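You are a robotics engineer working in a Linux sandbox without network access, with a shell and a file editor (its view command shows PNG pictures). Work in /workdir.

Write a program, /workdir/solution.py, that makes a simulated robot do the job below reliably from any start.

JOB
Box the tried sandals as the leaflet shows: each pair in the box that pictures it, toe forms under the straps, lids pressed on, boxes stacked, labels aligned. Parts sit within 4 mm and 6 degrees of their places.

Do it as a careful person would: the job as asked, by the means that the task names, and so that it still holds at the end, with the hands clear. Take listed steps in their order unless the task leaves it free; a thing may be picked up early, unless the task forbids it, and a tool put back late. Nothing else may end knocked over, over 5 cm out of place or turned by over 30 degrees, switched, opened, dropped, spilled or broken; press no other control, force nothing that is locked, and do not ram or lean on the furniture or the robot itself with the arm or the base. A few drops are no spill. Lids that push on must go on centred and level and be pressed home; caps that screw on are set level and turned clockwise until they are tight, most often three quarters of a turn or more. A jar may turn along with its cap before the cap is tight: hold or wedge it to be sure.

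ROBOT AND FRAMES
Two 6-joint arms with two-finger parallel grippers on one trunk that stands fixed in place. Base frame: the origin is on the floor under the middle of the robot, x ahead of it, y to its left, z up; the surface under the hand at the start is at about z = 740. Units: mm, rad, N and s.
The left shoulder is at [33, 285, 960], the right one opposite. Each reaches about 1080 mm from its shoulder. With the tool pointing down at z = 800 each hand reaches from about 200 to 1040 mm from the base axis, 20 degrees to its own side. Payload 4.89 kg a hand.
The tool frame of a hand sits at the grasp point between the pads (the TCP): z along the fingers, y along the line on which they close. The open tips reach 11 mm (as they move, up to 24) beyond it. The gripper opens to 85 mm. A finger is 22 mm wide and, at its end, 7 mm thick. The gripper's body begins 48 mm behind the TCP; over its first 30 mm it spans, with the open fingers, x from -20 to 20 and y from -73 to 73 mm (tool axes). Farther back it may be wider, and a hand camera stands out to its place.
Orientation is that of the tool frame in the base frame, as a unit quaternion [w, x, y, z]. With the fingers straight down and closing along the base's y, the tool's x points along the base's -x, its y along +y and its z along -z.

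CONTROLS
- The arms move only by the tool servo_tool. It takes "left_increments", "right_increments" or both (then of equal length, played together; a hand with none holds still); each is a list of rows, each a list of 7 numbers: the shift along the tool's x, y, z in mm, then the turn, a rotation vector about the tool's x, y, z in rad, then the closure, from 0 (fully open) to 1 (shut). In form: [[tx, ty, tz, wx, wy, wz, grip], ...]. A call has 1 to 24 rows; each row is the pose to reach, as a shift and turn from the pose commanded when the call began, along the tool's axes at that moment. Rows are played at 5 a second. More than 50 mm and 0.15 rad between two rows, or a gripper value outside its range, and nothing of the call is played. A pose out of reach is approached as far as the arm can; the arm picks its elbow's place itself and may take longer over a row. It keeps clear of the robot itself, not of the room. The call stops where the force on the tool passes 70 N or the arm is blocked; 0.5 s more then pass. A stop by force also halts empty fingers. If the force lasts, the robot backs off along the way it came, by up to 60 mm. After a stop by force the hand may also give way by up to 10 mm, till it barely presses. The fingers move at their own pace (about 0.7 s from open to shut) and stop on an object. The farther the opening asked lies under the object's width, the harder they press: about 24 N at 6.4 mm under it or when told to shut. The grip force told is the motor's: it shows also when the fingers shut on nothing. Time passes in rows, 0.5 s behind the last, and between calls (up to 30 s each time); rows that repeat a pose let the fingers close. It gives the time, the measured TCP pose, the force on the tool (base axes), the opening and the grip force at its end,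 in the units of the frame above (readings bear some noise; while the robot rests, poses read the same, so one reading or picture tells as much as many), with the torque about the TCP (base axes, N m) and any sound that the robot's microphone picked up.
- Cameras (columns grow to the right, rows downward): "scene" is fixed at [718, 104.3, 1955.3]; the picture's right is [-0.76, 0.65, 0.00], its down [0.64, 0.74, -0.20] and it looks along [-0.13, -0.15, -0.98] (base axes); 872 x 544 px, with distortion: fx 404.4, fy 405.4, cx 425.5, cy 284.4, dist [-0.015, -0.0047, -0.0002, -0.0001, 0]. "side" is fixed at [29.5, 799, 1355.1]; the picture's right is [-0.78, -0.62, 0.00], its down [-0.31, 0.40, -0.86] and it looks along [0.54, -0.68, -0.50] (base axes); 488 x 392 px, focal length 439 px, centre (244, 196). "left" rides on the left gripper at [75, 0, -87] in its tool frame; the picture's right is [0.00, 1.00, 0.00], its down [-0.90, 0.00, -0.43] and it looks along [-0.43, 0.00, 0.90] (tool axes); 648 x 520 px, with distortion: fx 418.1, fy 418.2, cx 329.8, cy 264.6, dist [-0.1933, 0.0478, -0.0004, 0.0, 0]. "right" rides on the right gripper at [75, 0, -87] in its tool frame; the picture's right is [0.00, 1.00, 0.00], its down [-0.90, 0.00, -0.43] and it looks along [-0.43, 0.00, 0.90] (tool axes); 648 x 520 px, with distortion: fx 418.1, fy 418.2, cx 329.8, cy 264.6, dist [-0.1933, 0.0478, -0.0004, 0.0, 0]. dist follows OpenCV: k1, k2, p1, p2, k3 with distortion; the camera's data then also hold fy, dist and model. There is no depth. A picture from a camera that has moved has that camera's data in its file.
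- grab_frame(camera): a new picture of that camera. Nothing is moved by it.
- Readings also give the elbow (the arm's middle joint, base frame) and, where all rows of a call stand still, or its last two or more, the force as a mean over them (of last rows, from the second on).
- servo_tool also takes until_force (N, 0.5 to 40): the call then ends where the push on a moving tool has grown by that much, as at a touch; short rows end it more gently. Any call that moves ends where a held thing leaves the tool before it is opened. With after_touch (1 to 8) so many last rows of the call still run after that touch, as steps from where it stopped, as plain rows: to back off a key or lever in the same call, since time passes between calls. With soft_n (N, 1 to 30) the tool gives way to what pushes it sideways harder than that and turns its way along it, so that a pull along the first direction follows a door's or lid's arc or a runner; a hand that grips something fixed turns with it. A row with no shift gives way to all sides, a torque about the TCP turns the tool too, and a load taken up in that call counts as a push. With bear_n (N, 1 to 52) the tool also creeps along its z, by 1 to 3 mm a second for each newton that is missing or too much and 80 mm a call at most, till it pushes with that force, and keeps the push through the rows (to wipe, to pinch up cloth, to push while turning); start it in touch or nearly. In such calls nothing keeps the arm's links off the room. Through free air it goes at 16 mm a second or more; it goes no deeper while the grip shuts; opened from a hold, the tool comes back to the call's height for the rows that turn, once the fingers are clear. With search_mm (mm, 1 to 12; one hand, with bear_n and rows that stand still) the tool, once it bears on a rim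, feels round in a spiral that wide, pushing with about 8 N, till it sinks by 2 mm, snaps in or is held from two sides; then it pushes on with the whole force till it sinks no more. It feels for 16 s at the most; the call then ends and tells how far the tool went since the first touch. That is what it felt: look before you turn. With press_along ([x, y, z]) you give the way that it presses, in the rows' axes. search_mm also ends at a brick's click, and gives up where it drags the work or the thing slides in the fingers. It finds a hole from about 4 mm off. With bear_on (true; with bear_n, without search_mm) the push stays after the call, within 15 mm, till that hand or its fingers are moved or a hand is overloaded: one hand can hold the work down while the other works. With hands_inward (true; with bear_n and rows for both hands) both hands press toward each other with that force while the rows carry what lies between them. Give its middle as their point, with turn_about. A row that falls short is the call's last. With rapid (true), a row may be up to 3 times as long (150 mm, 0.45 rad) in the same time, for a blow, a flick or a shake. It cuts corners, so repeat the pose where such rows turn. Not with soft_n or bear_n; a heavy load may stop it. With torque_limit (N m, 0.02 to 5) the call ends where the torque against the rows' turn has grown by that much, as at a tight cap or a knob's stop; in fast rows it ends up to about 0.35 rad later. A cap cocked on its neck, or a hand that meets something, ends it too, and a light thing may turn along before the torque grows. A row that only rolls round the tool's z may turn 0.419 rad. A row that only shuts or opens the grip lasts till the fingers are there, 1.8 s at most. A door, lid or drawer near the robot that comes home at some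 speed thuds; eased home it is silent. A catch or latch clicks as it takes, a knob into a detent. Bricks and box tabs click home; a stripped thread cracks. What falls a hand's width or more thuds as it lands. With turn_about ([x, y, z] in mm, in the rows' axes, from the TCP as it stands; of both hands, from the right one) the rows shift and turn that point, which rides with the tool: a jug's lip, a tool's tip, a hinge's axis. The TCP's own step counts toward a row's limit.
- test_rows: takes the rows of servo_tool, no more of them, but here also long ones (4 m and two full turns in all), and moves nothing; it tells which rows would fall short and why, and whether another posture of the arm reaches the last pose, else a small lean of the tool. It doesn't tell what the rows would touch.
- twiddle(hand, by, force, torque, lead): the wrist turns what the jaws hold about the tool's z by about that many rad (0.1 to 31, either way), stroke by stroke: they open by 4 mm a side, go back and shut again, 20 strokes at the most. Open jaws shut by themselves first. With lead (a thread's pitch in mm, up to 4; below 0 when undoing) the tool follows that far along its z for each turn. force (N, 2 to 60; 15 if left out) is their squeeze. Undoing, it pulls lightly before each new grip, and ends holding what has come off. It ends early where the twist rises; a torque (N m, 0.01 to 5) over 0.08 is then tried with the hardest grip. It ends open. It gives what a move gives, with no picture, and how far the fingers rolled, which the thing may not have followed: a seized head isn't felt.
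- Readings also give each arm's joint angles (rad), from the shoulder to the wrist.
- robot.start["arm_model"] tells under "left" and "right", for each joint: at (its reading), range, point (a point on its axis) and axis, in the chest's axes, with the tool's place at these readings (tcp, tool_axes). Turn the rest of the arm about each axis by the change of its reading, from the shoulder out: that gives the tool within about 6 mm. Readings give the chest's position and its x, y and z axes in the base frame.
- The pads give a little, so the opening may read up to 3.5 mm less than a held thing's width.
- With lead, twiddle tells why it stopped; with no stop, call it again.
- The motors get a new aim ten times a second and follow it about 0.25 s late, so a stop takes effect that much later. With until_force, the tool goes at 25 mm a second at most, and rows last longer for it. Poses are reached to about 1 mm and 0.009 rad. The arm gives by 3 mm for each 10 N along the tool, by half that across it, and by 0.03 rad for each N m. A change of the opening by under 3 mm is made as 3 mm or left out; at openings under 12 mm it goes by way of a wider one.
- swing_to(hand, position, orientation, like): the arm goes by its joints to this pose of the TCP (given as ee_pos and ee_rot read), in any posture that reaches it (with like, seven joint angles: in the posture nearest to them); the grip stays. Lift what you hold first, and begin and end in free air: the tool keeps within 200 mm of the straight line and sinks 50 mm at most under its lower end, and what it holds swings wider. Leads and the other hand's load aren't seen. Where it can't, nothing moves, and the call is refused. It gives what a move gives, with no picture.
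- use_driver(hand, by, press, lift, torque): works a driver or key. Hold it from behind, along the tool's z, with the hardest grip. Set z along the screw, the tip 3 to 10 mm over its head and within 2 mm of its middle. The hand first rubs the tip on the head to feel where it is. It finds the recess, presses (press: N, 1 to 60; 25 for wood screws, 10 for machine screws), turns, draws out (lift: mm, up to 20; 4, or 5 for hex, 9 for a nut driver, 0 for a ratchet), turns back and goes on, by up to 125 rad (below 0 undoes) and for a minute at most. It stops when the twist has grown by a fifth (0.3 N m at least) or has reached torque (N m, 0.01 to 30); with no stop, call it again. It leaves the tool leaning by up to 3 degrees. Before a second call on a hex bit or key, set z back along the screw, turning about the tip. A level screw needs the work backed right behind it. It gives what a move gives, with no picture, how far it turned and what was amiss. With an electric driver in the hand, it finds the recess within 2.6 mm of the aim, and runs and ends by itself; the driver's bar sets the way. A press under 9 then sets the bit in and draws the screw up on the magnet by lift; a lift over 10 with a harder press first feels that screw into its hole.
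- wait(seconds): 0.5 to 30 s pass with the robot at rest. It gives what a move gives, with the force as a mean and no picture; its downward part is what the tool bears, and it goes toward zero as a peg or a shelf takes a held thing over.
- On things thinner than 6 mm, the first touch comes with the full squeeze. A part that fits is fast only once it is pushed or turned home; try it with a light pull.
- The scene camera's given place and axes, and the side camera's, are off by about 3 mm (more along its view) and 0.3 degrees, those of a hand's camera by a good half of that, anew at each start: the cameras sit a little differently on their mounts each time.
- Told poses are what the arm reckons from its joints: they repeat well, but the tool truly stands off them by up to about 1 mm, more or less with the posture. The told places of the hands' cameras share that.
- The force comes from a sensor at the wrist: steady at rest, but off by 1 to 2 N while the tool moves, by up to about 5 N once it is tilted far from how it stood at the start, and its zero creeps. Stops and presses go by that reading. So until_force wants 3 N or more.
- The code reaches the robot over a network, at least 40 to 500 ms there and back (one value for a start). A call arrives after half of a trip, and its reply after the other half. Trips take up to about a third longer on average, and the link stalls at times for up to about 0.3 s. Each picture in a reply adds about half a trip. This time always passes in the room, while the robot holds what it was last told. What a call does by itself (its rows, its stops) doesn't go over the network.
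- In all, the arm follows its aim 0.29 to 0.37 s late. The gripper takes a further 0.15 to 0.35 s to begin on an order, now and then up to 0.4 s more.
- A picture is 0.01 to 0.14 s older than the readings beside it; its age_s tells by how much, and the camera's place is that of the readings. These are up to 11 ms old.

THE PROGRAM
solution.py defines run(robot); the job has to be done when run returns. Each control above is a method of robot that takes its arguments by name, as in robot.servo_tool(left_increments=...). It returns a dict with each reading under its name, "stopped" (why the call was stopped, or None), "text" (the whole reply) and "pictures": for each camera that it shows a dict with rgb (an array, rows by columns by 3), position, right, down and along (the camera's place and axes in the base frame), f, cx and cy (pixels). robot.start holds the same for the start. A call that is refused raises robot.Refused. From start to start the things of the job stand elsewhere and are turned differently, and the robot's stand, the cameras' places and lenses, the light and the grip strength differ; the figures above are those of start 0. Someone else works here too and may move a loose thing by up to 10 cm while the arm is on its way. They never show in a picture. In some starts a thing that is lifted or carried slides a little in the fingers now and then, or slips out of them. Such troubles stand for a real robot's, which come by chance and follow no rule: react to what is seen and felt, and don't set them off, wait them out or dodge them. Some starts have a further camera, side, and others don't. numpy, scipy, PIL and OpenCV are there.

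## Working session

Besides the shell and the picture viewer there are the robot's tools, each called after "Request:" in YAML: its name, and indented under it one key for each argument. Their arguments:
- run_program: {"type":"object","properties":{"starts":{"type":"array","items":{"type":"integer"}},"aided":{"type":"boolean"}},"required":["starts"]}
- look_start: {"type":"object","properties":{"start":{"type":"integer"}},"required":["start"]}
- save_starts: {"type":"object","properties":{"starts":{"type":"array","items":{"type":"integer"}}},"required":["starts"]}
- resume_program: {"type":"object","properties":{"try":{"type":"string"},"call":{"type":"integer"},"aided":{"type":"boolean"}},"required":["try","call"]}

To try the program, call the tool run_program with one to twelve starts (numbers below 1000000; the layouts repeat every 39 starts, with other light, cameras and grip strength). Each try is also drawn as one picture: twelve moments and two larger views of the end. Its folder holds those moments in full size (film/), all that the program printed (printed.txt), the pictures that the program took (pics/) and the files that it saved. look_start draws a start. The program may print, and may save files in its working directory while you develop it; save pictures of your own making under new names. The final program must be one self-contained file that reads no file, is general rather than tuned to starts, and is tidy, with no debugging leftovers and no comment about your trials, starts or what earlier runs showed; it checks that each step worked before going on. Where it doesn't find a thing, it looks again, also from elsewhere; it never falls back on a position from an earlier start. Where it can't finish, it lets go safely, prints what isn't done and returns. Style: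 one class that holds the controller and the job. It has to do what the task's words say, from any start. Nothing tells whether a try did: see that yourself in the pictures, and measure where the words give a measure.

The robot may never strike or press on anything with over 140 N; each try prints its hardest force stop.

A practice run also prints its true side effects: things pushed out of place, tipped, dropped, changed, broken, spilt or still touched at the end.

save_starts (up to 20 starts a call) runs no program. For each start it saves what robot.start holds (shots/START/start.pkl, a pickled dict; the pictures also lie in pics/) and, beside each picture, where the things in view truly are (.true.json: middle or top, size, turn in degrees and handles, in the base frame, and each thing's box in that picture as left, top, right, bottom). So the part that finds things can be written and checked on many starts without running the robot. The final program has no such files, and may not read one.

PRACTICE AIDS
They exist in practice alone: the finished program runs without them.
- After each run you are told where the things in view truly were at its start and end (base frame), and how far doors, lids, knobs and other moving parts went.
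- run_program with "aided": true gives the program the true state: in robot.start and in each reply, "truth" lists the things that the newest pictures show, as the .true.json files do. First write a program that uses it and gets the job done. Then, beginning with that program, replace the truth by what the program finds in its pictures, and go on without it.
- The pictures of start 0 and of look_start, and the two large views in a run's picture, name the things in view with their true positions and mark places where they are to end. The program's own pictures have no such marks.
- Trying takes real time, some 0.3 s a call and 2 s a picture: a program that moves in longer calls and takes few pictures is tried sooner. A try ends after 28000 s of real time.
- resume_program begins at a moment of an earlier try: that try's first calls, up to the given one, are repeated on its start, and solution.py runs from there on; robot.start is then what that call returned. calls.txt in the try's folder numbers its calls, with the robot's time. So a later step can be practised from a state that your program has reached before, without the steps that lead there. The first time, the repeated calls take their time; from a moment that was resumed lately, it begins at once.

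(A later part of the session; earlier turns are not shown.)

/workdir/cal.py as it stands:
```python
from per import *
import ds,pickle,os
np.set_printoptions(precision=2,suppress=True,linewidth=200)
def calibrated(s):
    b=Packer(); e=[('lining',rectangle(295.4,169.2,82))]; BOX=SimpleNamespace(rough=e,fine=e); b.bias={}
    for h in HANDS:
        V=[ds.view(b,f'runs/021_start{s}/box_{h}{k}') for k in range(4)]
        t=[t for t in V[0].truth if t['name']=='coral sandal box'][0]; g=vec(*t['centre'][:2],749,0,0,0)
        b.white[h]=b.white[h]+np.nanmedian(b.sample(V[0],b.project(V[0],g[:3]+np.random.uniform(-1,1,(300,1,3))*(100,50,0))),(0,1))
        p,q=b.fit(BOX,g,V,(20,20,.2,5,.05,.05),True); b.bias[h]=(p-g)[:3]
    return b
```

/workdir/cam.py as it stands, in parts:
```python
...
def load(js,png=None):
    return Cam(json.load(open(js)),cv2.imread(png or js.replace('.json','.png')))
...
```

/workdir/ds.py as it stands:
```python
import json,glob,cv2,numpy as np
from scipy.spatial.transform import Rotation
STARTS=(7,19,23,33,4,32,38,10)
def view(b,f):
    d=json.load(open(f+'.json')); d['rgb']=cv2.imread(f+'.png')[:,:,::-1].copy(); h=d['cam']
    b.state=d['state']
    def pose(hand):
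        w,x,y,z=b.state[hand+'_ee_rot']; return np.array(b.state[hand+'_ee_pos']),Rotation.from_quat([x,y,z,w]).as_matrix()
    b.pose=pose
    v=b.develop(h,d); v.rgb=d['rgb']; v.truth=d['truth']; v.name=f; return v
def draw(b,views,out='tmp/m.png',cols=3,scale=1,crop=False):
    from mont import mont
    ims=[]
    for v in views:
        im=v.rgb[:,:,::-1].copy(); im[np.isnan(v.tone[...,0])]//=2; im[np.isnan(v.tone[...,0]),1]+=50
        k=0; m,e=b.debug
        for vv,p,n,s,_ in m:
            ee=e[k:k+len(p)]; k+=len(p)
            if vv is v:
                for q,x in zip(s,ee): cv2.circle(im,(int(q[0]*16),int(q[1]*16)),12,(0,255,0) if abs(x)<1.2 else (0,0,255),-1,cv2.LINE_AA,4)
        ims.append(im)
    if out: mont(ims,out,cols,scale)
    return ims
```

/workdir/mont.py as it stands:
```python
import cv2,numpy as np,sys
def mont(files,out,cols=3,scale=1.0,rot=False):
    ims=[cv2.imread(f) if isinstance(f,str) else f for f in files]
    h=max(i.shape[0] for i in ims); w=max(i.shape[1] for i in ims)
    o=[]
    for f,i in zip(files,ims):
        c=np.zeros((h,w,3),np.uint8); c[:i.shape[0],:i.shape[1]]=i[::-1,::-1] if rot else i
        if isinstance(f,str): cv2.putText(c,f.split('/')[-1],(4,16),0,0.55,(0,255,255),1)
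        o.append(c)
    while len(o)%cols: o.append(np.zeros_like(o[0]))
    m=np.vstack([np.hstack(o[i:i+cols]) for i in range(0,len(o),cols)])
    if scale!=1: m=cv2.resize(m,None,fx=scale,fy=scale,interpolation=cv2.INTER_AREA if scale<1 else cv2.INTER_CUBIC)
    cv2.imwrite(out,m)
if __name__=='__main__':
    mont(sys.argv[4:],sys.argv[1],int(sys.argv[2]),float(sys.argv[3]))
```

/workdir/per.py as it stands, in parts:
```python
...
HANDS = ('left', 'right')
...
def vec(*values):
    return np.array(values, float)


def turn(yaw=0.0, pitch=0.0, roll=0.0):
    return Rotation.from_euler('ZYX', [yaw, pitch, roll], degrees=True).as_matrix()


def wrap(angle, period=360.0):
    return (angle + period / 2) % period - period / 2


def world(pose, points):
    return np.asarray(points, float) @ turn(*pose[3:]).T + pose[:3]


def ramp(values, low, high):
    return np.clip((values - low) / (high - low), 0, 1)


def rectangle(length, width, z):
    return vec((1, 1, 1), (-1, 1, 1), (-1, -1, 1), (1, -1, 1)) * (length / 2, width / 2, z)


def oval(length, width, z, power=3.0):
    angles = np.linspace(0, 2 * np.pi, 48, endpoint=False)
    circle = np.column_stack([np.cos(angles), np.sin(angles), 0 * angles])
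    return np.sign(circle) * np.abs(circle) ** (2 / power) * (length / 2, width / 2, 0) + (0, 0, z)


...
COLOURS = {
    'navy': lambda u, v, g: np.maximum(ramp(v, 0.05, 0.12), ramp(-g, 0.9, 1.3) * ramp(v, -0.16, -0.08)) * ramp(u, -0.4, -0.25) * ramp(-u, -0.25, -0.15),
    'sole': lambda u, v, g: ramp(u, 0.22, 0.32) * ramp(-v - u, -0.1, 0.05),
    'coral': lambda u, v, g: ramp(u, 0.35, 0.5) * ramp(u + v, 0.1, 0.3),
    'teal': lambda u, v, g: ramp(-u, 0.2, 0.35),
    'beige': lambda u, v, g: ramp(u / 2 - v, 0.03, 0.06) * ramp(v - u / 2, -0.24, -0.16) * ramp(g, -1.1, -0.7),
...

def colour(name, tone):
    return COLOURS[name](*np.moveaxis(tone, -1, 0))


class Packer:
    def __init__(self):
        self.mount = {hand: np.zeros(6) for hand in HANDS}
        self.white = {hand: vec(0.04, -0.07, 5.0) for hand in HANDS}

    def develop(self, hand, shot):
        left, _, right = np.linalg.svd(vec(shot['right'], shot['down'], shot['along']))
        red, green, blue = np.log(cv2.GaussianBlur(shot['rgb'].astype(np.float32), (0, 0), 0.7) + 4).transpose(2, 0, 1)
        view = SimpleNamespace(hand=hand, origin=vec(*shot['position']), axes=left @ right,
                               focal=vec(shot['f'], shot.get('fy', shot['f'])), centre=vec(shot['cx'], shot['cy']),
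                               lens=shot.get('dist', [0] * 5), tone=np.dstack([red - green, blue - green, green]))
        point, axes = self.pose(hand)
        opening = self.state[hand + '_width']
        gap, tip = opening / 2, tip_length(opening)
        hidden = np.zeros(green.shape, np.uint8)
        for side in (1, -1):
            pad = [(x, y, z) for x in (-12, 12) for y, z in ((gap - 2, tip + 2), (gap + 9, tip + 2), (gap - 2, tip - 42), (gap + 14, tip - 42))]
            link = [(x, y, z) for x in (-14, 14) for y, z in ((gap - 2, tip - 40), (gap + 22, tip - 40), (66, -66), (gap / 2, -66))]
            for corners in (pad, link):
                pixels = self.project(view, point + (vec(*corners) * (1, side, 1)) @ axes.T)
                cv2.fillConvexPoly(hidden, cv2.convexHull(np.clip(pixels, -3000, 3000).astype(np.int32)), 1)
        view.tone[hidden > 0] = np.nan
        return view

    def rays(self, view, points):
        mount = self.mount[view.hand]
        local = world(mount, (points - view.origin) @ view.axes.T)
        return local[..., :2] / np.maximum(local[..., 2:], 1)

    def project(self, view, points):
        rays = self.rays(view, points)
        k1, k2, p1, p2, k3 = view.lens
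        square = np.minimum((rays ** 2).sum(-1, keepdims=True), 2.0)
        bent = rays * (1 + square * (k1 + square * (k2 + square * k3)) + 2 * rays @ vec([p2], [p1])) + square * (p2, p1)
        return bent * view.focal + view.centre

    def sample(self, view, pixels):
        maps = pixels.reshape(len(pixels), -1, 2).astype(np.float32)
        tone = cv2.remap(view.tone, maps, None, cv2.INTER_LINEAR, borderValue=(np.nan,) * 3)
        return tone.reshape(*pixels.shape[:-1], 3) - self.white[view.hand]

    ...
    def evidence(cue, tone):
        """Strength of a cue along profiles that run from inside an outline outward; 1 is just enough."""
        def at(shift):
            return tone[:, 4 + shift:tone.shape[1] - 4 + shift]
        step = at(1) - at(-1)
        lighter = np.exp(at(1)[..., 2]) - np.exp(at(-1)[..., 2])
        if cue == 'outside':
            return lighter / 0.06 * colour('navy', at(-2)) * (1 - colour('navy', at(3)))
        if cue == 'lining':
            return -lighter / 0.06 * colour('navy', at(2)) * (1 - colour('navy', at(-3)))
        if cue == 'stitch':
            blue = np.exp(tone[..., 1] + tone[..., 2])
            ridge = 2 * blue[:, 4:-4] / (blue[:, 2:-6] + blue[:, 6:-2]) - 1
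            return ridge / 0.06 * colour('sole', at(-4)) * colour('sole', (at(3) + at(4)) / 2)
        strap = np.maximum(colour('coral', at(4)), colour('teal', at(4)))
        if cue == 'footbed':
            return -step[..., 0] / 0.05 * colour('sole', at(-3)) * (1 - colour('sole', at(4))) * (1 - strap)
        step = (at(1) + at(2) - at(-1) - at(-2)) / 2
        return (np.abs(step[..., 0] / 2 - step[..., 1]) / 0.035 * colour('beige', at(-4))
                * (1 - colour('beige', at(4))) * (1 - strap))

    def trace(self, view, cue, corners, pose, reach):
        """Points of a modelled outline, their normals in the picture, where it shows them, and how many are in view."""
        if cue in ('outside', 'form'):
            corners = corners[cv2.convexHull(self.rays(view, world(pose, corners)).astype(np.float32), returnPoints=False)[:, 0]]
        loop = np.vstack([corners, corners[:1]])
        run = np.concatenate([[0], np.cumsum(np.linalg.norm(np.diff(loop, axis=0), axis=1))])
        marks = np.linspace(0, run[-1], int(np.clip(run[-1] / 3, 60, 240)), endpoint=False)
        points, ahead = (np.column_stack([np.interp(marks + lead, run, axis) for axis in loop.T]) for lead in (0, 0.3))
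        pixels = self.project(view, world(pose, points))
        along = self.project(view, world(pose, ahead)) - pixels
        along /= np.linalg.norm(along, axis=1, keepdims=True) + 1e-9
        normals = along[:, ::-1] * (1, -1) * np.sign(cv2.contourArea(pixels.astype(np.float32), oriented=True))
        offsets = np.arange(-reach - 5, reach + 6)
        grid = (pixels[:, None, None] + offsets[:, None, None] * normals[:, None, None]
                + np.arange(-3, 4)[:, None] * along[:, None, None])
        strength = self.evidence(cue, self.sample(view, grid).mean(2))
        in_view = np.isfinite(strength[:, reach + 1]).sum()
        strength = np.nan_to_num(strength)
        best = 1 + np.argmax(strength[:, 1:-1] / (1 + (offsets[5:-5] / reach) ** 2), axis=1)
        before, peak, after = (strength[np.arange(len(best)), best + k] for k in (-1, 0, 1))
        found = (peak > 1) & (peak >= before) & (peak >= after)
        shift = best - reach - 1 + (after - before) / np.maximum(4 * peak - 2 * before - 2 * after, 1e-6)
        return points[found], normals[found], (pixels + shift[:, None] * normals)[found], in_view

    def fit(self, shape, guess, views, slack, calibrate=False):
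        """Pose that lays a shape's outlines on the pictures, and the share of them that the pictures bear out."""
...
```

View /workdir/tmp/m.png

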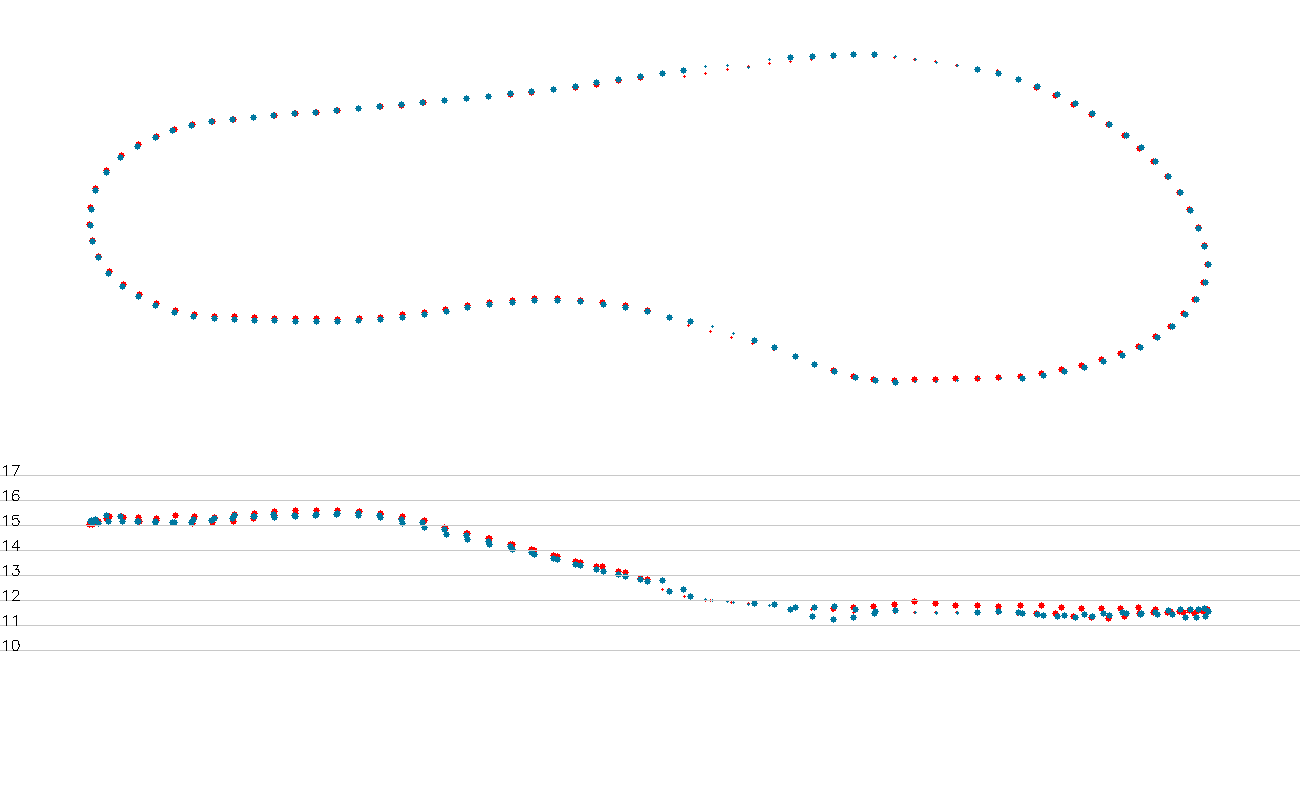

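```bash
cd /workdir; cat > tmp/t4.py <<'E'
from cal import *
from scipy.optimize import minimize
res=pickle.load(open('tmp/stitch.pkl','rb'))
S=(res['cora'][0]*res['cora'][1][:,None]+res['teal'][0]*(239/230,239/230,1)*res['teal'][1][:,None]+1e-6*res['cora'][0])/(res['cora'][1]+res['teal'][1]+1e-6)[:,None]
def closed(P,n=600):
    P=np.vstack([P,P[:1]]); r=np.r_[0,np.cumsum(np.linalg.norm(np.diff(P,axis=0),axis=1))]
    return CubicSpline(r,P,bc_type='periodic')(np.linspace(0,r[-1],n,endpoint=False))
idx=list(range(120))
def err(idx):
    C=closed(np.round(S[idx,:2],1),2400); return np.linalg.norm(S[:,None,:2]-C,axis=2).min(1)
while len(idx)>21:
    e=[np.mean(err(idx[:k]+idx[k+1:])**2) if (len(idx)<50 or k%2) else 9 for k in range(len(idx))] if len(idx)<=60 else None
    if e is None: idx=idx[::2]
    else: idx.pop(int(np.argmin(e)))
print(err(idx).max(), [tuple(map(float,np.round(p,1))) for p in S[idx,:2]])
B={s:calibrated(s) for s in ds.STARTS}
import glob
F=[];L=[]
for s,b in B.items():
    for h in HANDS:
        for f in glob.glob(f'runs/021_start{s}/toe*_{h}0.json'):
            V=[ds.view(b,f[:-6]+k) for k in '01']; c=V[0].origin
            t=min([t for t in V[0].truth if t['name']=='toe form'],key=lambda t:np.linalg.norm(b.project(V[0],vec(*t['centre']))-(330,150)))
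            if t['tilt']==0: F.append((b,V,vec(*t['centre'][:2],t['foot_top_z'][0],t['yaw'],0,0)+np.r_[b.bias[h],0,0,0]))
        V=[ds.view(b,f'runs/021_start{s}/lid_{h}0')]; t=min([t for t in V[0].truth if 'lid' in t['name']],key=lambda t:np.linalg.norm(vec(*t['centre'])-V[0].origin))
        L.append((b,V,vec(*t['centre'][:2],749,90,0,0)+np.r_[b.bias[h],0,0,0]))
def form(x): 
    l,w,pw,z1,i2,z2,i3=x
    return np.vstack([oval(l,w,0,pw),oval(l,w,z1,pw),oval(l-2*i2,w-2*i2,z2,pw),oval(l-2*i3,w-2*i3,18,pw)])
x=vec(70,40,3,7,2,14,7)
for it in range(6):
    e=[('form',form(x))]; sh=SimpleNamespace(rough=e,fine=e); D=[];Q=[];J=[];R=[]
    for b,V,g in F:
        p,q=b.fit(sh,g,V,(5,5,.1,5,.05,.05)); D.append(p-g);Q.append(q)
        for v,pts,n,seen,_ in b.debug[0]:
            sup=lambda x:((b.project(v,world(p,form(x)))[None]-seen[:,None])*n[:,None]).sum(2).max(1)
            r=sup(x); J.append(np.column_stack([(sup(x+.05*u)-r)/.05 for u in np.eye(7)])); R.append(r)
    J=np.vstack(J);R=np.concatenate(R);w=1/(1+R**2)
    x=x-np.linalg.solve(J.T*w@J+np.eye(7)*20,J.T*w@R); print(len(F),x,'q %.2f %.2f'%(np.mean(Q),min(Q)),np.mean(D,0),np.std(D,0),'%.2f'%np.median(np.abs(R)))
ims=[]
for b,V,g in F[::3][:6]:
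    p,q=b.fit(sh,g,V,(5,5,.1,5,.05,.05)); im=ds.draw(b,V,None)[1]; c=b.project(V[1],p[:3]).astype(int); ims.append(im[max(c[1]-75,0):c[1]+75,max(c[0]-110,0):c[0]+110])
from mont import mont; mont(ims,'tmp/m.png',3,2)
for l,w in((307,181),(306,180),(308,182),(307,180),(306,181)):
    e=[('outside',np.vstack([rectangle(l,w,0),rectangle(l,w,28)]))]; sh=SimpleNamespace(rough=e,fine=e); D=[];Q=[];R=[]
    for b,V,g in L:
        p,q=b.fit(sh,g,V,(5,5,.1,5,.05,.05)); D.append(p-g);Q.append(q); R.append(np.median(b.debug[1]))
    print(l,w,'q %.2f %.2f'%(np.mean(Q),min(Q)),np.mean(D,0),np.std(D,0),'%.2f'%np.mean(R))
E
python - < tmp/t4.py
```

```text
0.6101387279078798 [(-110.9, 6.0), (-83.5, 20.2), (-66.8, 21.5), (-14.9, 26.7), (2.4, 29.2), (11.1, 30.7), (19.8, 30.6), (28.2, 32.4), (36.6, 32.8), (69.6, 29.3), (85.0, 23.2), (110.9, -12.5), (94.3, -26.9), (52.9, -31.9), (44.9, -32.0), (29.0, -27.3), (-23.1, -16.0), (-49.5, -19.3), (-83.1, -19.7), (-91.1, -19.2), (-110.3, -7.5)]
19 [69.86 40.13  3.1   6.87  2.11 14.18  7.  ] q 0.51 0.39 [ 0.46  0.13  0.   -0.12 -0.   -0.  ] [0.49 0.59 0.   0.8  0.   0.  ] 0.31
19 [69.77 40.28  3.17  6.8   2.18 14.31  7.  ] q 0.56 0.46 [ 0.44  0.14  0.   -0.09 -0.   -0.  ] [0.45 0.53 0.   0.56 0.   0.  ] 0.31
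19 [69.74 40.41  3.21  6.75  2.23 14.38  7.  ] q 0.61 0.49 [ 0.44  0.15  0.   -0.13  0.   -0.  ] [0.45 0.49 0.   0.49 0.   0.  ] 0.30
19 [69.74 40.54  3.23  6.69  2.28 14.47  7.  ] q 0.64 0.53 [ 0.44  0.16  0.   -0.22  0.   -0.  ] [0.45 0.45 0.   0.42 0.   0.  ] 0.30
19 [69.72 40.63  3.26  6.69  2.34 14.53  7.  ] q 0.65 0.52 [ 0.42  0.14  0.   -0.13  0.   -0.  ] [0.44 0.41 0.   0.55 0.   0.  ] 0.29
19 [69.72 40.68  3.27  6.68  2.39 14.64  7.  ] q 0.65 0.52 [ 0.42  0.16  0.   -0.07  0.   -0.  ] [0.42 0.42 0.   0.5  0.   0.  ] 0.28
307 181 q 0.76 0.47 [ 0.08  0.14 -0.03 -0.   -0.    0.  ] [0.21 0.46 0.01 0.17 0.   0.  ] 0.21
306 180 q 0.77 0.62 [-0.12  0.15  0.01  0.02  0.   -0.  ] [0.22 0.28 0.02 0.17 0.   0.  ] -0.11
308 182 q 0.56 0.37 [ 0.43  0.17 -0.03 -0.01  0.    0.  ] [0.24 0.87 0.01 0.21 0.   0.  ] 0.55
307 180 q 0.74 0.52 [-0.12  0.15 -0.01  0.02  0.   -0.  ] [0.21 0.45 0.01 0.16 0.   0.  ] -0.03
306 181 q 0.78 0.56 [ 0.08  0.17 -0.01 -0.   -0.    0.  ] [0.21 0.26 0.02 0.17 0.   0.  ] 0.10
```

View /workdir/tmp/m.png

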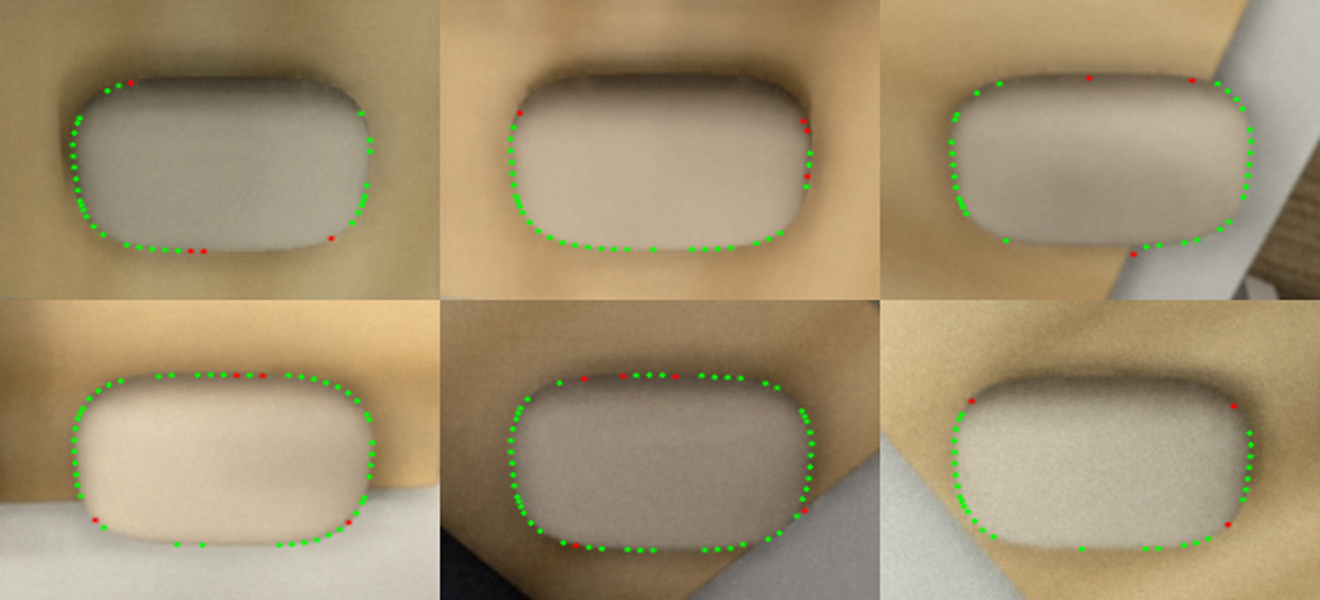

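```bash
cd /workdir; python - <<'E'
s=open('/workdir/per.py').read()
a=s.index("        if cue in ('outside', 'form'):"); b=s.index("        offsets = np.arange(-reach")
s=s[:a]+'''        rays = self.rays(view, world(pose, corners)).astype(np.float32)
        order = cv2.convexHull(rays, returnPoints=False)[:, 0] if cue in ('outside', 'form') else np.arange(len(rays))
        sense = np.sign(cv2.contourArea(rays[order], oriented=True))
        order = np.append(order, order[0])
        run = np.append(0, np.cumsum(np.linalg.norm(np.diff(rays[order], axis=0), axis=1)))
        marks = np.linspace(0, run[-1], int(np.clip(run[-1] / 0.012, 50, 900)), endpoint=False)
        points, ahead = (np.column_stack([np.interp(marks + lead, run, axis) for axis in corners[order].T]) for lead in (0, 0.001))
        pixels = self.project(view, world(pose, points))
        along = self.project(view, world(pose, ahead)) - pixels
        along /= np.linalg.norm(along, axis=1, keepdims=True) + 1e-9
        normals = along[:, ::-1] * (sense, -sense)
'''+s[b:]
open('/workdir/per.py','w').write(s)
E
cat > tmp/t5.py <<'E'
from cal import *
import glob
b=calibrated(7); f=sorted(glob.glob('runs/021_start7/toe*_left1.json'))
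for g in f:
    v=ds.view(b,g[:-5]); t=min([t for t in v.truth if t['name']=='toe form'],key=lambda t:np.linalg.norm(b.project(v,vec(*t['centre']))-(330,220)))
    c=b.project(v,vec(*t['centre']))
    T=b.sample(v,(c+np.stack(np.meshgrid(np.arange(-3,4),np.arange(-56,56,2)),-1)).astype(float)).mean(1)
    print(np.round((T[:,0]/2-T[:,1])*100).astype(int)); print(np.round(T[:,2]*10).astype(int))
E
python - < tmp/t5.py
```

```text
[36 37 39 39 35 31 24 22 19 15 14 13 12 11 10 11 11 11 10 10 11 10 10 10 11 11 11 11 10 10 11 10 11 10 10 10 10 10 10 10 10 11 10 10 10 10 11 12 20 33 36 36 36 36 35 35]
[-4 -5 -5 -6 -7 -9 -8 -7 -6 -4 -3 -3 -2 -1 -1 -1  0  0  0  0  0  0  0  0  0  0  0  0  0  0  0  0  0  0  0  0  0  0  0  0  0  0  0  0  0  0  0  0 -1 -2 -2 -1 -1 -1  0  0]
[40 43 44 46 44 32 20 17 16 15 14 12 11 11 10 10 10  9  9  9  9  9  9 10 10 10 10 10 10 10 10 10 11 11 11 11 11 11 11 10 10 10 11 11 11 11 12 12 23 42 47 47 44 44 43 42]
[-2 -3 -3 -4 -4 -5 -5 -4 -3 -2 -1  0  0  0  0  1  1  1  1  1  1  1  0  0  0  0  0  0  0  0  0  0  0  0  0  0  0  0  0  0  0  0  0  0  0  0 -1 -1 -3 -3 -3 -3 -3 -3 -2 -2]
```

```bash
cd /workdir; python - <<'E'
s=open('/workdir/tmp/t4.py').read()
a=s.index("res=pickle"); b=s.index("B={s:")
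s=s[:a]+s[b:]
s=s.replace("x=vec(70,40,3,7,2,14,7)","x=vec(70,40.6,3.3,6.7,2.3,14.6,7)").replace("((307,181),(306,180),(308,182),(307,180),(306,181))","((306.4,180.4),)")
open('/workdir/tmp/t4b.py','w').write(s)
E
python - < tmp/t4b.py
```

```text
19 [69.84 40.64  3.29  6.73  2.42 14.75  7.  ] q 0.63 0.51 [ 0.43  0.19  0.   -0.09  0.   -0.  ] [0.41 0.42 0.   0.35 0.   0.  ] 0.31
19 [69.79 40.69  3.28  6.76  2.52 14.89  7.  ] q 0.63 0.47 [ 0.44  0.19  0.   -0.11  0.   -0.  ] [0.43 0.43 0.   0.36 0.   0.  ] 0.28
19 [69.75 40.69  3.27  6.78  2.58 15.01  7.  ] q 0.64 0.45 [ 0.44  0.18  0.   -0.13  0.   -0.  ] [0.43 0.42 0.01 0.3  0.   0.  ] 0.27
19 [69.73 40.69  3.27  6.79  2.66 15.15  7.  ] q 0.64 0.49 [ 0.43  0.19  0.   -0.09  0.   -0.  ] [0.43 0.43 0.01 0.38 0.   0.  ] 0.27
19 [69.72 40.67  3.27  6.82  2.73 15.29  7.  ] q 0.65 0.51 [ 0.43  0.19  0.   -0.1   0.   -0.  ] [0.44 0.42 0.01 0.34 0.   0.  ] 0.28
19 [69.7  40.65  3.27  6.85  2.79 15.41  7.  ] q 0.65 0.51 [ 0.43  0.19  0.   -0.1   0.   -0.  ] [0.44 0.42 0.01 0.33 0.   0.  ] 0.27
306.4 180.4 q 0.81 0.60 [-0.03  0.17 -0.01  0.01 -0.   -0.  ] [0.22 0.31 0.02 0.17 0.   0.  ] 0.07
```

View /workdir/tmp/m.png

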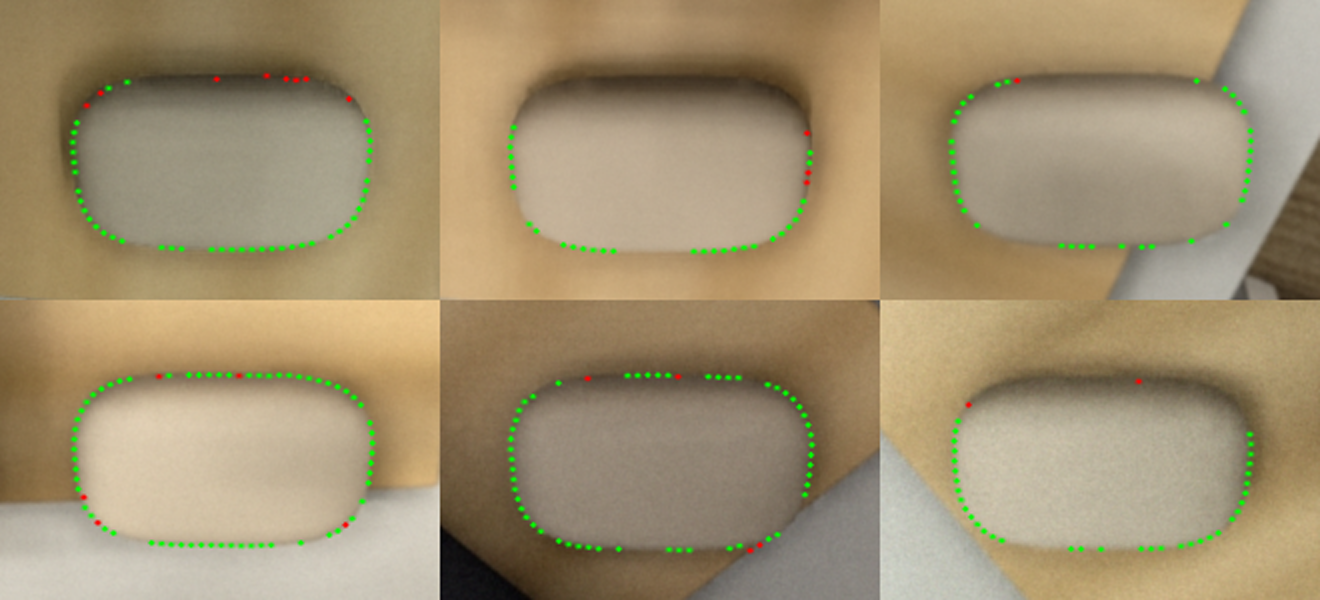

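```bash
cd /workdir; python - <<'E'
s=open('/workdir/per.py').read()
a=s.index("        best = 1 + np.argmax"); b=s.index("        shift = best")
s=s[:a]+'''        inner = strength[:, 1:-1]
        peaks = inner * (inner > 1) * (inner >= strength[:, :-2]) * (inner >= strength[:, 2:])
        best = 1 + np.argmax(np.sqrt(np.abs(peaks)) / (1 + (offsets[5:-5] / reach) ** 2), axis=1)
        before, peak, after = (strength[np.arange(len(best)), best + k] for k in (-1, 0, 1))
        found = peaks.any(1)
'''+s[b:]
a=s.index("        step = (at(1) + at(2)"); b=s.index("    def trace")
s=s[:a]+'''        step = (at(1) + at(2) - at(-1) - at(-2)) @ vec(0.25, -0.5, 0)
        warmth = at(-4) @ vec(0.5, -1, 0)
        against = np.where(step > 0, ramp(-warmth, -0.32, -0.25), ramp(-warmth, -0.2, -0.15))
        return (np.abs(step) / 0.035 * ramp(warmth, 0.03, 0.06) * against * (1 - colour('beige', at(4))) * (1 - strap))

'''+s[b:]
open('/workdir/per.py','w').write(s)
E
python - < tmp/t4b.py
```

```text
19 [69.79 40.59  3.3   6.74  2.49 14.85  7.  ] q 0.88 0.68 [ 0.45  0.19  0.   -0.08  0.   -0.  ] [0.4  0.45 0.01 0.26 0.   0.  ] 0.46
19 [69.73 40.56  3.3   6.75  2.62 15.06  7.  ] q 0.89 0.74 [ 0.44  0.18  0.01 -0.12  0.   -0.  ] [0.42 0.46 0.01 0.27 0.   0.  ] 0.44
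19 [69.72 40.54  3.29  6.76  2.76 15.28  7.  ] q 0.89 0.71 [ 0.45  0.18  0.01 -0.14  0.   -0.  ] [0.42 0.47 0.01 0.28 0.   0.  ] 0.43
19 [69.72 40.53  3.3   6.76  2.88 15.48  7.  ] q 0.89 0.71 [ 0.44  0.18  0.01 -0.14  0.   -0.  ] [0.43 0.48 0.01 0.28 0.   0.  ] 0.42
19 [69.72 40.51  3.3   6.77  3.   15.69  7.  ] q 0.89 0.71 [ 0.45  0.18  0.01 -0.14  0.   -0.  ] [0.43 0.48 0.01 0.28 0.   0.  ] 0.41
19 [69.72 40.49  3.3   6.79  3.12 15.89  7.  ] q 0.89 0.71 [ 0.45  0.18  0.01 -0.14  0.   -0.  ] [0.42 0.48 0.01 0.29 0.   0.  ] 0.41
306.4 180.4 q 0.84 0.57 [-0.03  0.15 -0.01  0.01 -0.   -0.  ] [0.21 0.3  0.02 0.18 0.   0.  ] 0.05
```

View /workdir/tmp/m.png

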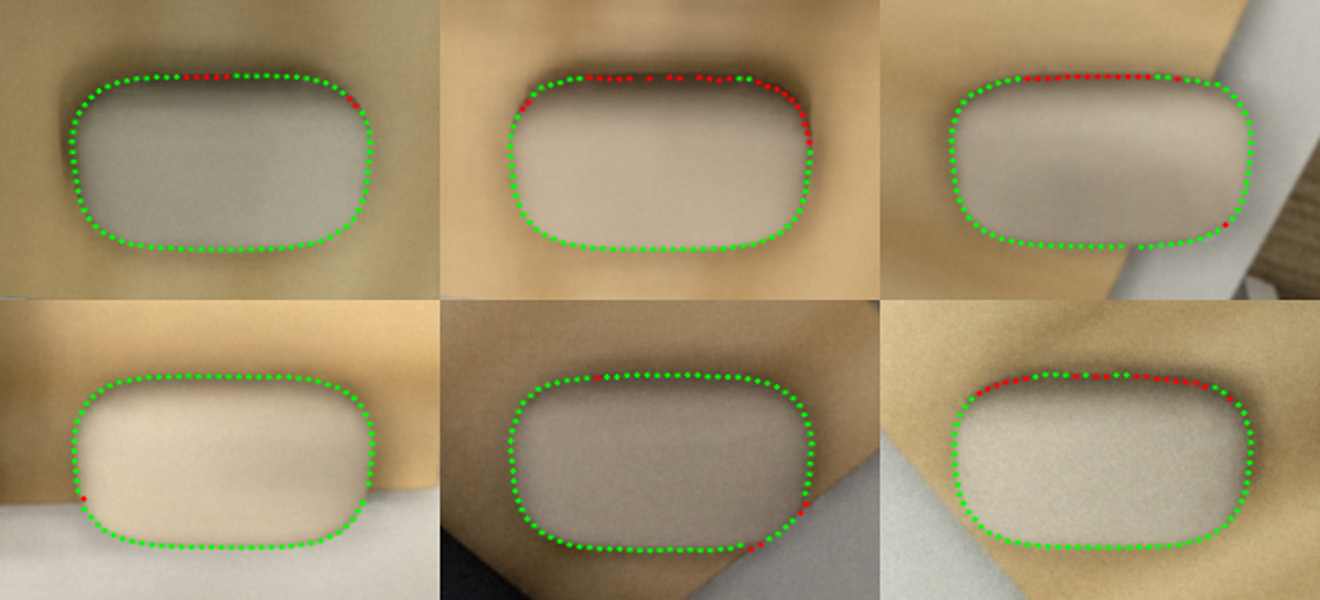

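```bash
cd /workdir; python - <<'E'
s=open('/workdir/tmp/t4b.py').read()
s=s.replace("l,w,pw,z1,i2,z2,i3=x","l,w,pw,z1,i2,z2,z0=x; i3=7").replace("oval(l,w,0,pw)","oval(l,w,z0,pw)").replace("x=vec(70,40.6,3.3,6.7,2.3,14.6,7)","x=vec(70,40.6,3.3,7.7,2.3,14.6,2)").replace("range(6):","range(8):")
s=s[:s.index("ims=[]")]
exec(s)
E
```

```text
19 [69.65 40.92  3.3   7.31  2.45 14.89  2.28] q 0.90 0.76 [ 0.24  0.14  0.   -0.08 -0.    0.  ] [0.29 0.33 0.01 0.35 0.   0.  ] 0.42
19 [69.58 41.04  3.3   7.15  2.59 15.14  2.41] q 0.95 0.82 [ 0.24  0.12  0.   -0.11 -0.    0.  ] [0.33 0.33 0.01 0.32 0.   0.  ] 0.33
19 [69.57 41.07  3.3   7.09  2.71 15.35  2.47] q 0.95 0.82 [ 0.23  0.12  0.   -0.13 -0.    0.  ] [0.33 0.32 0.01 0.32 0.   0.  ] 0.32
19 [69.57 41.08  3.3   7.08  2.83 15.56  2.49] q 0.95 0.83 [ 0.23  0.11  0.   -0.13 -0.    0.  ] [0.33 0.32 0.01 0.32 0.   0.  ] 0.31
19 [69.57 41.07  3.31  7.09  2.94 15.76  2.5 ] q 0.95 0.83 [ 0.23  0.11  0.   -0.13 -0.    0.  ] [0.33 0.32 0.01 0.32 0.   0.  ] 0.31
19 [69.57 41.06  3.31  7.11  3.05 15.95  2.5 ] q 0.95 0.83 [ 0.23  0.11  0.   -0.13 -0.    0.  ] [0.33 0.32 0.01 0.32 0.   0.  ] 0.31
19 [69.56 41.04  3.31  7.14  3.15 16.14  2.49] q 0.95 0.83 [ 0.22  0.11  0.   -0.13 -0.    0.  ] [0.33 0.32 0.01 0.32 0.   0.  ] 0.31
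19 [69.56 41.02  3.32  7.18  3.26 16.33  2.48] q 0.95 0.83 [ 0.22  0.11  0.   -0.13 -0.    0.  ] [0.33 0.32 0.01 0.32 0.   0.  ] 0.31
```

```bash
cd /workdir; python - <<'E'
s=open('/workdir/per.py').read()
s=s.replace('''def colour(name, tone):
    return COLOURS[name](*np.moveaxis(tone, -1, 0))
''','''def colour(name, tone):
    return COLOURS[name](*np.moveaxis(tone, -1, 0))


def sandal_shape(strap, foot):
    knots = vec((-110.9, 6.0), (-83.5, 20.2), (-66.8, 21.5), (-14.9, 26.7), (2.4, 29.2), (36.6, 32.8), (69.6, 29.3),
                (85.0, 23.2), (110.9, -12.5), (94.3, -26.9), (52.9, -31.9), (44.9, -32.0), (29.0, -27.3),
                (-23.1, -16.0), (-49.5, -19.3), (-83.1, -19.7), (-91.1, -19.2), (-110.3, -7.5), (-110.9, 6.0))
    run = np.append(0, np.cumsum(np.linalg.norm(np.diff(knots, axis=0), axis=1)))
    spline = CubicSpline(run, knots * (1 if strap == 'coral' else 230 / 239), bc_type='periodic')
    marks = np.linspace(0, run[-1], 120, endpoint=False)

    def outline(margin):
        x, y = (spline(marks) + margin * spline(marks, 1)[:, ::-1] * (-1, 1)).T
        return np.column_stack([x, y * foot, np.interp(x, (-55, 20), (15.4, 11.7))])

    crown = rectangle(56, 40, 45) + (35, 0, 0) if strap == 'coral' else oval(22, 22, 47) + (32, 0, 0)
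    return SimpleNamespace(name=f"{strap} {'left' if foot > 0 else 'right'} sandal", strap=strap, foot=foot, period=360, proof=0.45,
                           rough=[('footbed', outline(4.5))], fine=[('stitch', outline(0))],
                           layers=[('sole', 0.4, outline(-1), 0), ('sole', -0.3, outline(13), 2), (strap, 0.3, crown, 0)])


def simple_shape(name, cue, rings, layers, proof):
    edges = [(cue, np.vstack(rings))]
    return SimpleNamespace(name=name, period=180, proof=proof, rough=edges, fine=edges, layers=layers)


BOX = simple_shape('box', 'lining', [rectangle(295.4, 169.2, 82)],
                   [('navy', 0.55, rectangle(298, 172, 96), 1), ('navy', -0.45, rectangle(262, 136, 96), 2)], 0.6)
BODY = simple_shape('box', 'outside', [rectangle(300, 174, 0), rectangle(300, 174, 96)], [], 0.3)
LID = simple_shape('lid', 'outside', [rectangle(306.4, 180.4, 0), rectangle(306.4, 180.4, 28)],
                   [('navy', 0.3, rectangle(296, 170, 28), 0), ('navy', 0.4, rectangle(296, 170, 28), 2),
                    ('navy', -0.3, rectangle(326, 200, 28), 2)], 0.4)
FORM = simple_shape('toe form', 'form', [oval(69.6 - inset, 41 - inset, z) for inset, z in ((0, 2.5), (0, 7), (4.5, 14), (7.5, 17), (15, 18))],
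                    [('beige', 0.55, oval(60, 31, 13), 0), ('beige', -0.45, oval(86, 57, 13), 2)], 0.55)
''').replace("power=3.0","power=3.3")
s+='''
    def search(self, shape, views, centre, radius):
        """Level poses around a centre, at its height, where the pictures show a shape's colours; the best first."""
        cell = 3.0
        span = np.arange(-radius - 165, radius + 166, cell)
        ground = np.stack([*np.meshgrid(centre[0] + span, centre[1] + span), np.full((len(span),) * 2, centre[2])], -1)
        charts = []
        for name, _, corners, _ in shape.layers:
            points = ground + (0, 0, corners[:, 2].mean())
            total, weights = 0, 1e-4
            for view in views:
                share = colour(name, self.sample(view, self.project(view, points)))
                steep = ((view.origin[2] - points[..., 2]) / np.linalg.norm(view.origin - points, axis=-1)) ** 8
                total, weights = total + np.nan_to_num(2 * share - 1) * steep, weights + np.isfinite(share) * steep
            charts.append((total / weights).astype(np.float32))
        yaws = np.arange(0, shape.period, 10 if shape is FORM else 4)
        best, best_yaw = np.full(ground.shape[:2], -1.0), np.zeros(ground.shape[:2])
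        for yaw in yaws:
            score = 0
            for chart, (_, weight, corners, stroke) in zip(charts, shape.layers):
                half = int(np.linalg.norm(corners[:, :2], axis=1).max() / cell) + 2
                stencil = np.zeros((2 * half + 1,) * 2, np.float32)
                drawn = [np.round(((corners @ turn(yaw).T)[:, :2] / cell + half) * 16).astype(np.int32)]
                if stroke:
                    cv2.polylines(stencil, drawn, True, 1, stroke, shift=4)
                else:
                    cv2.fillPoly(stencil, drawn, 1, shift=4)
                score = score + weight * cv2.filter2D(chart, -1, stencil / stencil.sum(), borderType=cv2.BORDER_CONSTANT)
            best_yaw[score > best] = yaw
            best = np.maximum(best, score)
        best[np.abs(ground - centre[:3]).max(-1) > radius] = -1
        poses = []; self.scores = []
        while len(poses) < 8 and best.max() > 0.4:
            spot = np.unravel_index(best.argmax(), best.shape); self.scores.append(best.max())
            poses.append(vec(*ground[spot], best_yaw[spot], 0, 0))
            best[np.linalg.norm(ground - ground[spot], axis=-1) < (35 if shape is FORM else 60)] = -1
        return poses
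'''
open('/workdir/per.py','w').write(s)
E
cat > tmp/t6.py <<'E'
from cal import *
import time
for s in ds.STARTS:
    b=calibrated(s); V=[ds.view(b,f'runs/021_start{s}/sv_{h}{k}') for h in HANDS for k in range(3)]
    T=json=None; T={tuple(np.round(vec(*t['centre'])/8)):t for v in V for t in v.truth}.values()
    for sh,key in((BOX,'sandal box'),(LID,'lid'),(FORM,'toe'),(sandal_shape('coral',1),'coral slide'),(sandal_shape('teal',-1),'teal cross')):
        bb=b if sh is not BOX else Packer()
        t0=time.time(); P=bb.search(sh,V,vec(600,0,749),650); t1=time.time()-t0; o=''
        for p,sc in zip(P,bb.scores):
            t=min([t for t in T if key in t['name']],key=lambda t:np.linalg.norm(p[:2]-t['centre'][:2])); d=np.linalg.norm(p[:2]-t['centre'][:2])
            pp,q=bb.fit(sh,p,V,(15,15,4,10,5,5))
            o+=' [%.2f d%.0f a%.0f q%.2f]'%(sc,d,wrap(p[3]-t['yaw']-(90 if sh in(BOX,LID) else 0),sh.period),q) if d<30 else ' (X %.2f q%.2f)'%(sc,q)
        print(s,sh.name[:5],'%.0fs'%t1,o)
E
python - < tmp/t6.py
```

```text
7 box 2s  [0.82 d1 a0 q0.55] [0.81 d2 a0 q0.68] (X 0.51 q0.41) (X 0.45 q0.35) (X 0.43 q0.57)
7 lid 4s  [0.88 d4 a-2 q0.57] [0.87 d4 a-2 q0.60] (X 0.64 q0.27) (X 0.64 q0.27) (X 0.64 q0.27) (X 0.63 q0.31) (X 0.50 q0.35) (X 0.50 q0.31)
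7 toe f 1s  [1.00 d4 a-6 q0.81] [0.98 d5 a-6 q0.57] [0.98 d6 a6 q0.75] [0.97 d7 a-1 q0.88] (X 0.62 q0.50) (X 0.47 q0.23) (X 0.44 q0.05)
7 coral 5s  [0.66 d9 a2 q0.36] [0.64 d3 a3 q0.22]
7 teal  5s  [0.74 d3 a1 q0.55] [0.67 d4 a-4 q0.28] (X 0.50 q0.03) (X 0.49 q0.06)
19 box 2s  [0.81 d25 a0 q0.58] (X 0.53 q0.61) (X 0.48 q0.42) [0.46 d28 a0 q0.39]
19 lid 3s  [0.89 d2 a2 q0.67] [0.87 d1 a-2 q0.76] (X 0.64 q0.35) (X 0.63 q0.34) (X 0.63 q0.34) (X 0.62 q0.31) (X 0.51 q0.35) (X 0.50 q0.39)
19 toe f 1s  [1.00 d2 a-6 q0.92] [0.96 d1 a4 q0.86] [0.96 d4 a-18 q0.70] [0.93 d4 a0 q0.76] (X 0.47 q0.38) (X 0.46 q0.27) (X 0.44 q0.04)
19 coral 5s  [0.64 d9 a-1 q0.55] [0.62 d2 a3 q0.29]
19 teal  5s  [0.76 d2 a1 q0.59] [0.69 d1 a-4 q0.28] (X 0.53 q0.06) (X 0.45 q0.03)
23 box 2s  [0.62 d4 a0 q0.58] [0.57 d3 a0 q0.59]
23 lid 3s  [0.84 d3 a2 q0.77] [0.84 d2 a-2 q0.75] (X 0.61 q0.41) (X 0.60 q0.41) (X 0.60 q0.37) (X 0.59 q0.40) (X 0.48 q0.39) (X 0.48 q0.43)
23 toe f 1s  [1.00 d5 a0 q0.97] [0.97 d4 a-4 q0.87] [0.96 d6 a8 q0.79] [0.95 d3 a5 q0.62] (X 0.67 q0.33) (X 0.52 q0.23) (X 0.52 q0.24) (X 0.50 q0.23)
23 coral 5s  [0.66 d4 a4 q0.24] [0.63 d6 a0 q0.52]
23 teal  4s  [0.77 d2 a-2 q0.67] [0.67 d1 a-4 q0.27] (X 0.48 q0.12) (X 0.48 q0.07)
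33 box 2s  [0.78 d3 a0 q0.67] [0.73 d3 a0 q0.67] (X 0.52 q0.65) (X 0.52 q0.51) (X 0.41 q0.49) (X 0.41 q0.61) (X 0.41 q0.34)
33 lid 4s  [0.85 d5 a-2 q0.64] [0.83 d3 a2 q0.62] (X 0.60 q0.30) (X 0.57 q0.24) (X 0.56 q0.16) (X 0.55 q0.08) (X 0.49 q0.32) (X 0.48 q0.16)
33 toe f 1s  [0.98 d4 a8 q0.65] [0.96 d7 a-2 q0.83] [0.95 d2 a-1 q0.96] [0.94 d4 a2 q0.95] (X 0.60 q0.11) (X 0.49 q0.13) (X 0.48 q0.17) (X 0.42 q0.14)
33 coral 5s  [0.67 d8 a-1 q0.50] [0.66 d1 a3 q0.24] (X 0.42 q0.08)
33 teal  4s  [0.74 d2 a1 q0.45] [0.70 d1 a-3 q0.20] (X 0.49 q0.06) (X 0.49 q0.09)
4 box 2s  [0.75 d5 a0 q0.56] [0.49 d7 a0 q0.70] (X 0.42 q0.30)
4 lid 3s  [0.89 d3 a2 q0.71] [0.87 d4 a2 q0.70] (X 0.62 q0.36) (X 0.62 q0.39) (X 0.62 q0.35) (X 0.61 q0.33) (X 0.50 q0.37) (X 0.49 q0.38)
4 toe f 1s  [0.98 d2 a1 q0.87] [0.98 d4 a5 q0.78] [0.97 d4 a-1 q0.92] [0.97 d6 a3 q0.92] (X 0.78 q0.26) (X 0.62 q0.26) (X 0.53 q0.12) (X 0.52 q0.20)
4 coral 5s  [0.66 d3 a0 q0.62] [0.65 d6 a3 q0.15]
4 teal  5s  [0.73 d2 a1 q0.48] [0.67 d2 a-3 q0.20] (X 0.49 q0.04) (X 0.48 q0.07) (X 0.41 q0.13)
32 box 2s  [0.75 d25 a0 q0.54] [0.49 d25 a0 q0.58] (X 0.48 q0.52) (X 0.41 q0.37)
32 lid 3s  [0.91 d3 a2 q0.70] [0.90 d2 a2 q0.69] (X 0.63 q0.29) (X 0.62 q0.22) (X 0.62 q0.24) (X 0.61 q0.23) (X 0.52 q0.70) (X 0.50 q0.32)
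32 toe f 1s  [0.97 d1 a2 q0.91] [0.97 d3 a-5 q0.89] [0.96 d3 a-6 q0.90] [0.94 d4 a2 q0.77] (X 0.53 q0.19) (X 0.53 q0.11) (X 0.51 q0.14)
32 coral 5s  [0.68 d5 a-1 q0.67] [0.63 d4 a3 q0.33] (X 0.42 q0.05)
32 teal  5s  [0.77 d2 a1 q0.52] [0.66 d2 a-2 q0.17] (X 0.51 q0.06) (X 0.46 q0.09) (X 0.42 q0.15)
38 box 2s  [0.67 d4 a0 q0.52] [0.63 d2 a0 q0.66] (X 0.42 q0.39) (X 0.42 q0.32)
38 lid 3s  [0.87 d3 a2 q0.75] [0.85 d4 a-2 q0.73] (X 0.62 q0.34) (X 0.61 q0.31) (X 0.61 q0.31) (X 0.60 q0.31) (X 0.51 q0.37) (X 0.50 q0.35)
38 toe f 1s  [0.97 d2 a-3 q0.94] [0.97 d4 a-6 q0.82] [0.97 d5 a0 q0.71] [0.96 d4 a0 q0.87] (X 0.63 q0.21) (X 0.59 q0.30) (X 0.44 q0.22)
38 coral 5s  [0.67 d6 a-5 q0.34] [0.63 d6 a3 q0.27] (X 0.42 q0.07)
38 teal  5s  [0.75 d1 a1 q0.45] [0.70 d3 a-3 q0.22] (X 0.50 q0.04) (X 0.48 q0.07)
10 box 2s  [0.88 d5 a0 q0.57] (X 0.53 q0.34) [0.50 d5 a0 q0.77] (X 0.44 q0.48) (X 0.41 q0.16)
10 lid 3s  [0.92 d3 a2 q0.66] [0.88 d1 a-2 q0.73] (X 0.63 q0.44) (X 0.62 q0.47) (X 0.62 q0.45) (X 0.61 q0.44) (X 0.52 q0.41) (X 0.49 q0.44)
10 toe f 1s  [1.00 d2 a-4 q0.89] [0.98 d4 a-3 q0.91] [0.95 d4 a-6 q0.67] [0.93 d2 a-2 q0.68] (X 0.47 q0.12) (X 0.45 q0.24) (X 0.45 q0.11)
10 coral 5s  [0.63 d9 a-2 q0.34] [0.59 d2 a3 q0.14]
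10 teal  5s  [0.73 d4 a1 q0.59] [0.70 d1 a-2 q0.13] (X 0.49 q0.10) (X 0.49 q0.06)
```

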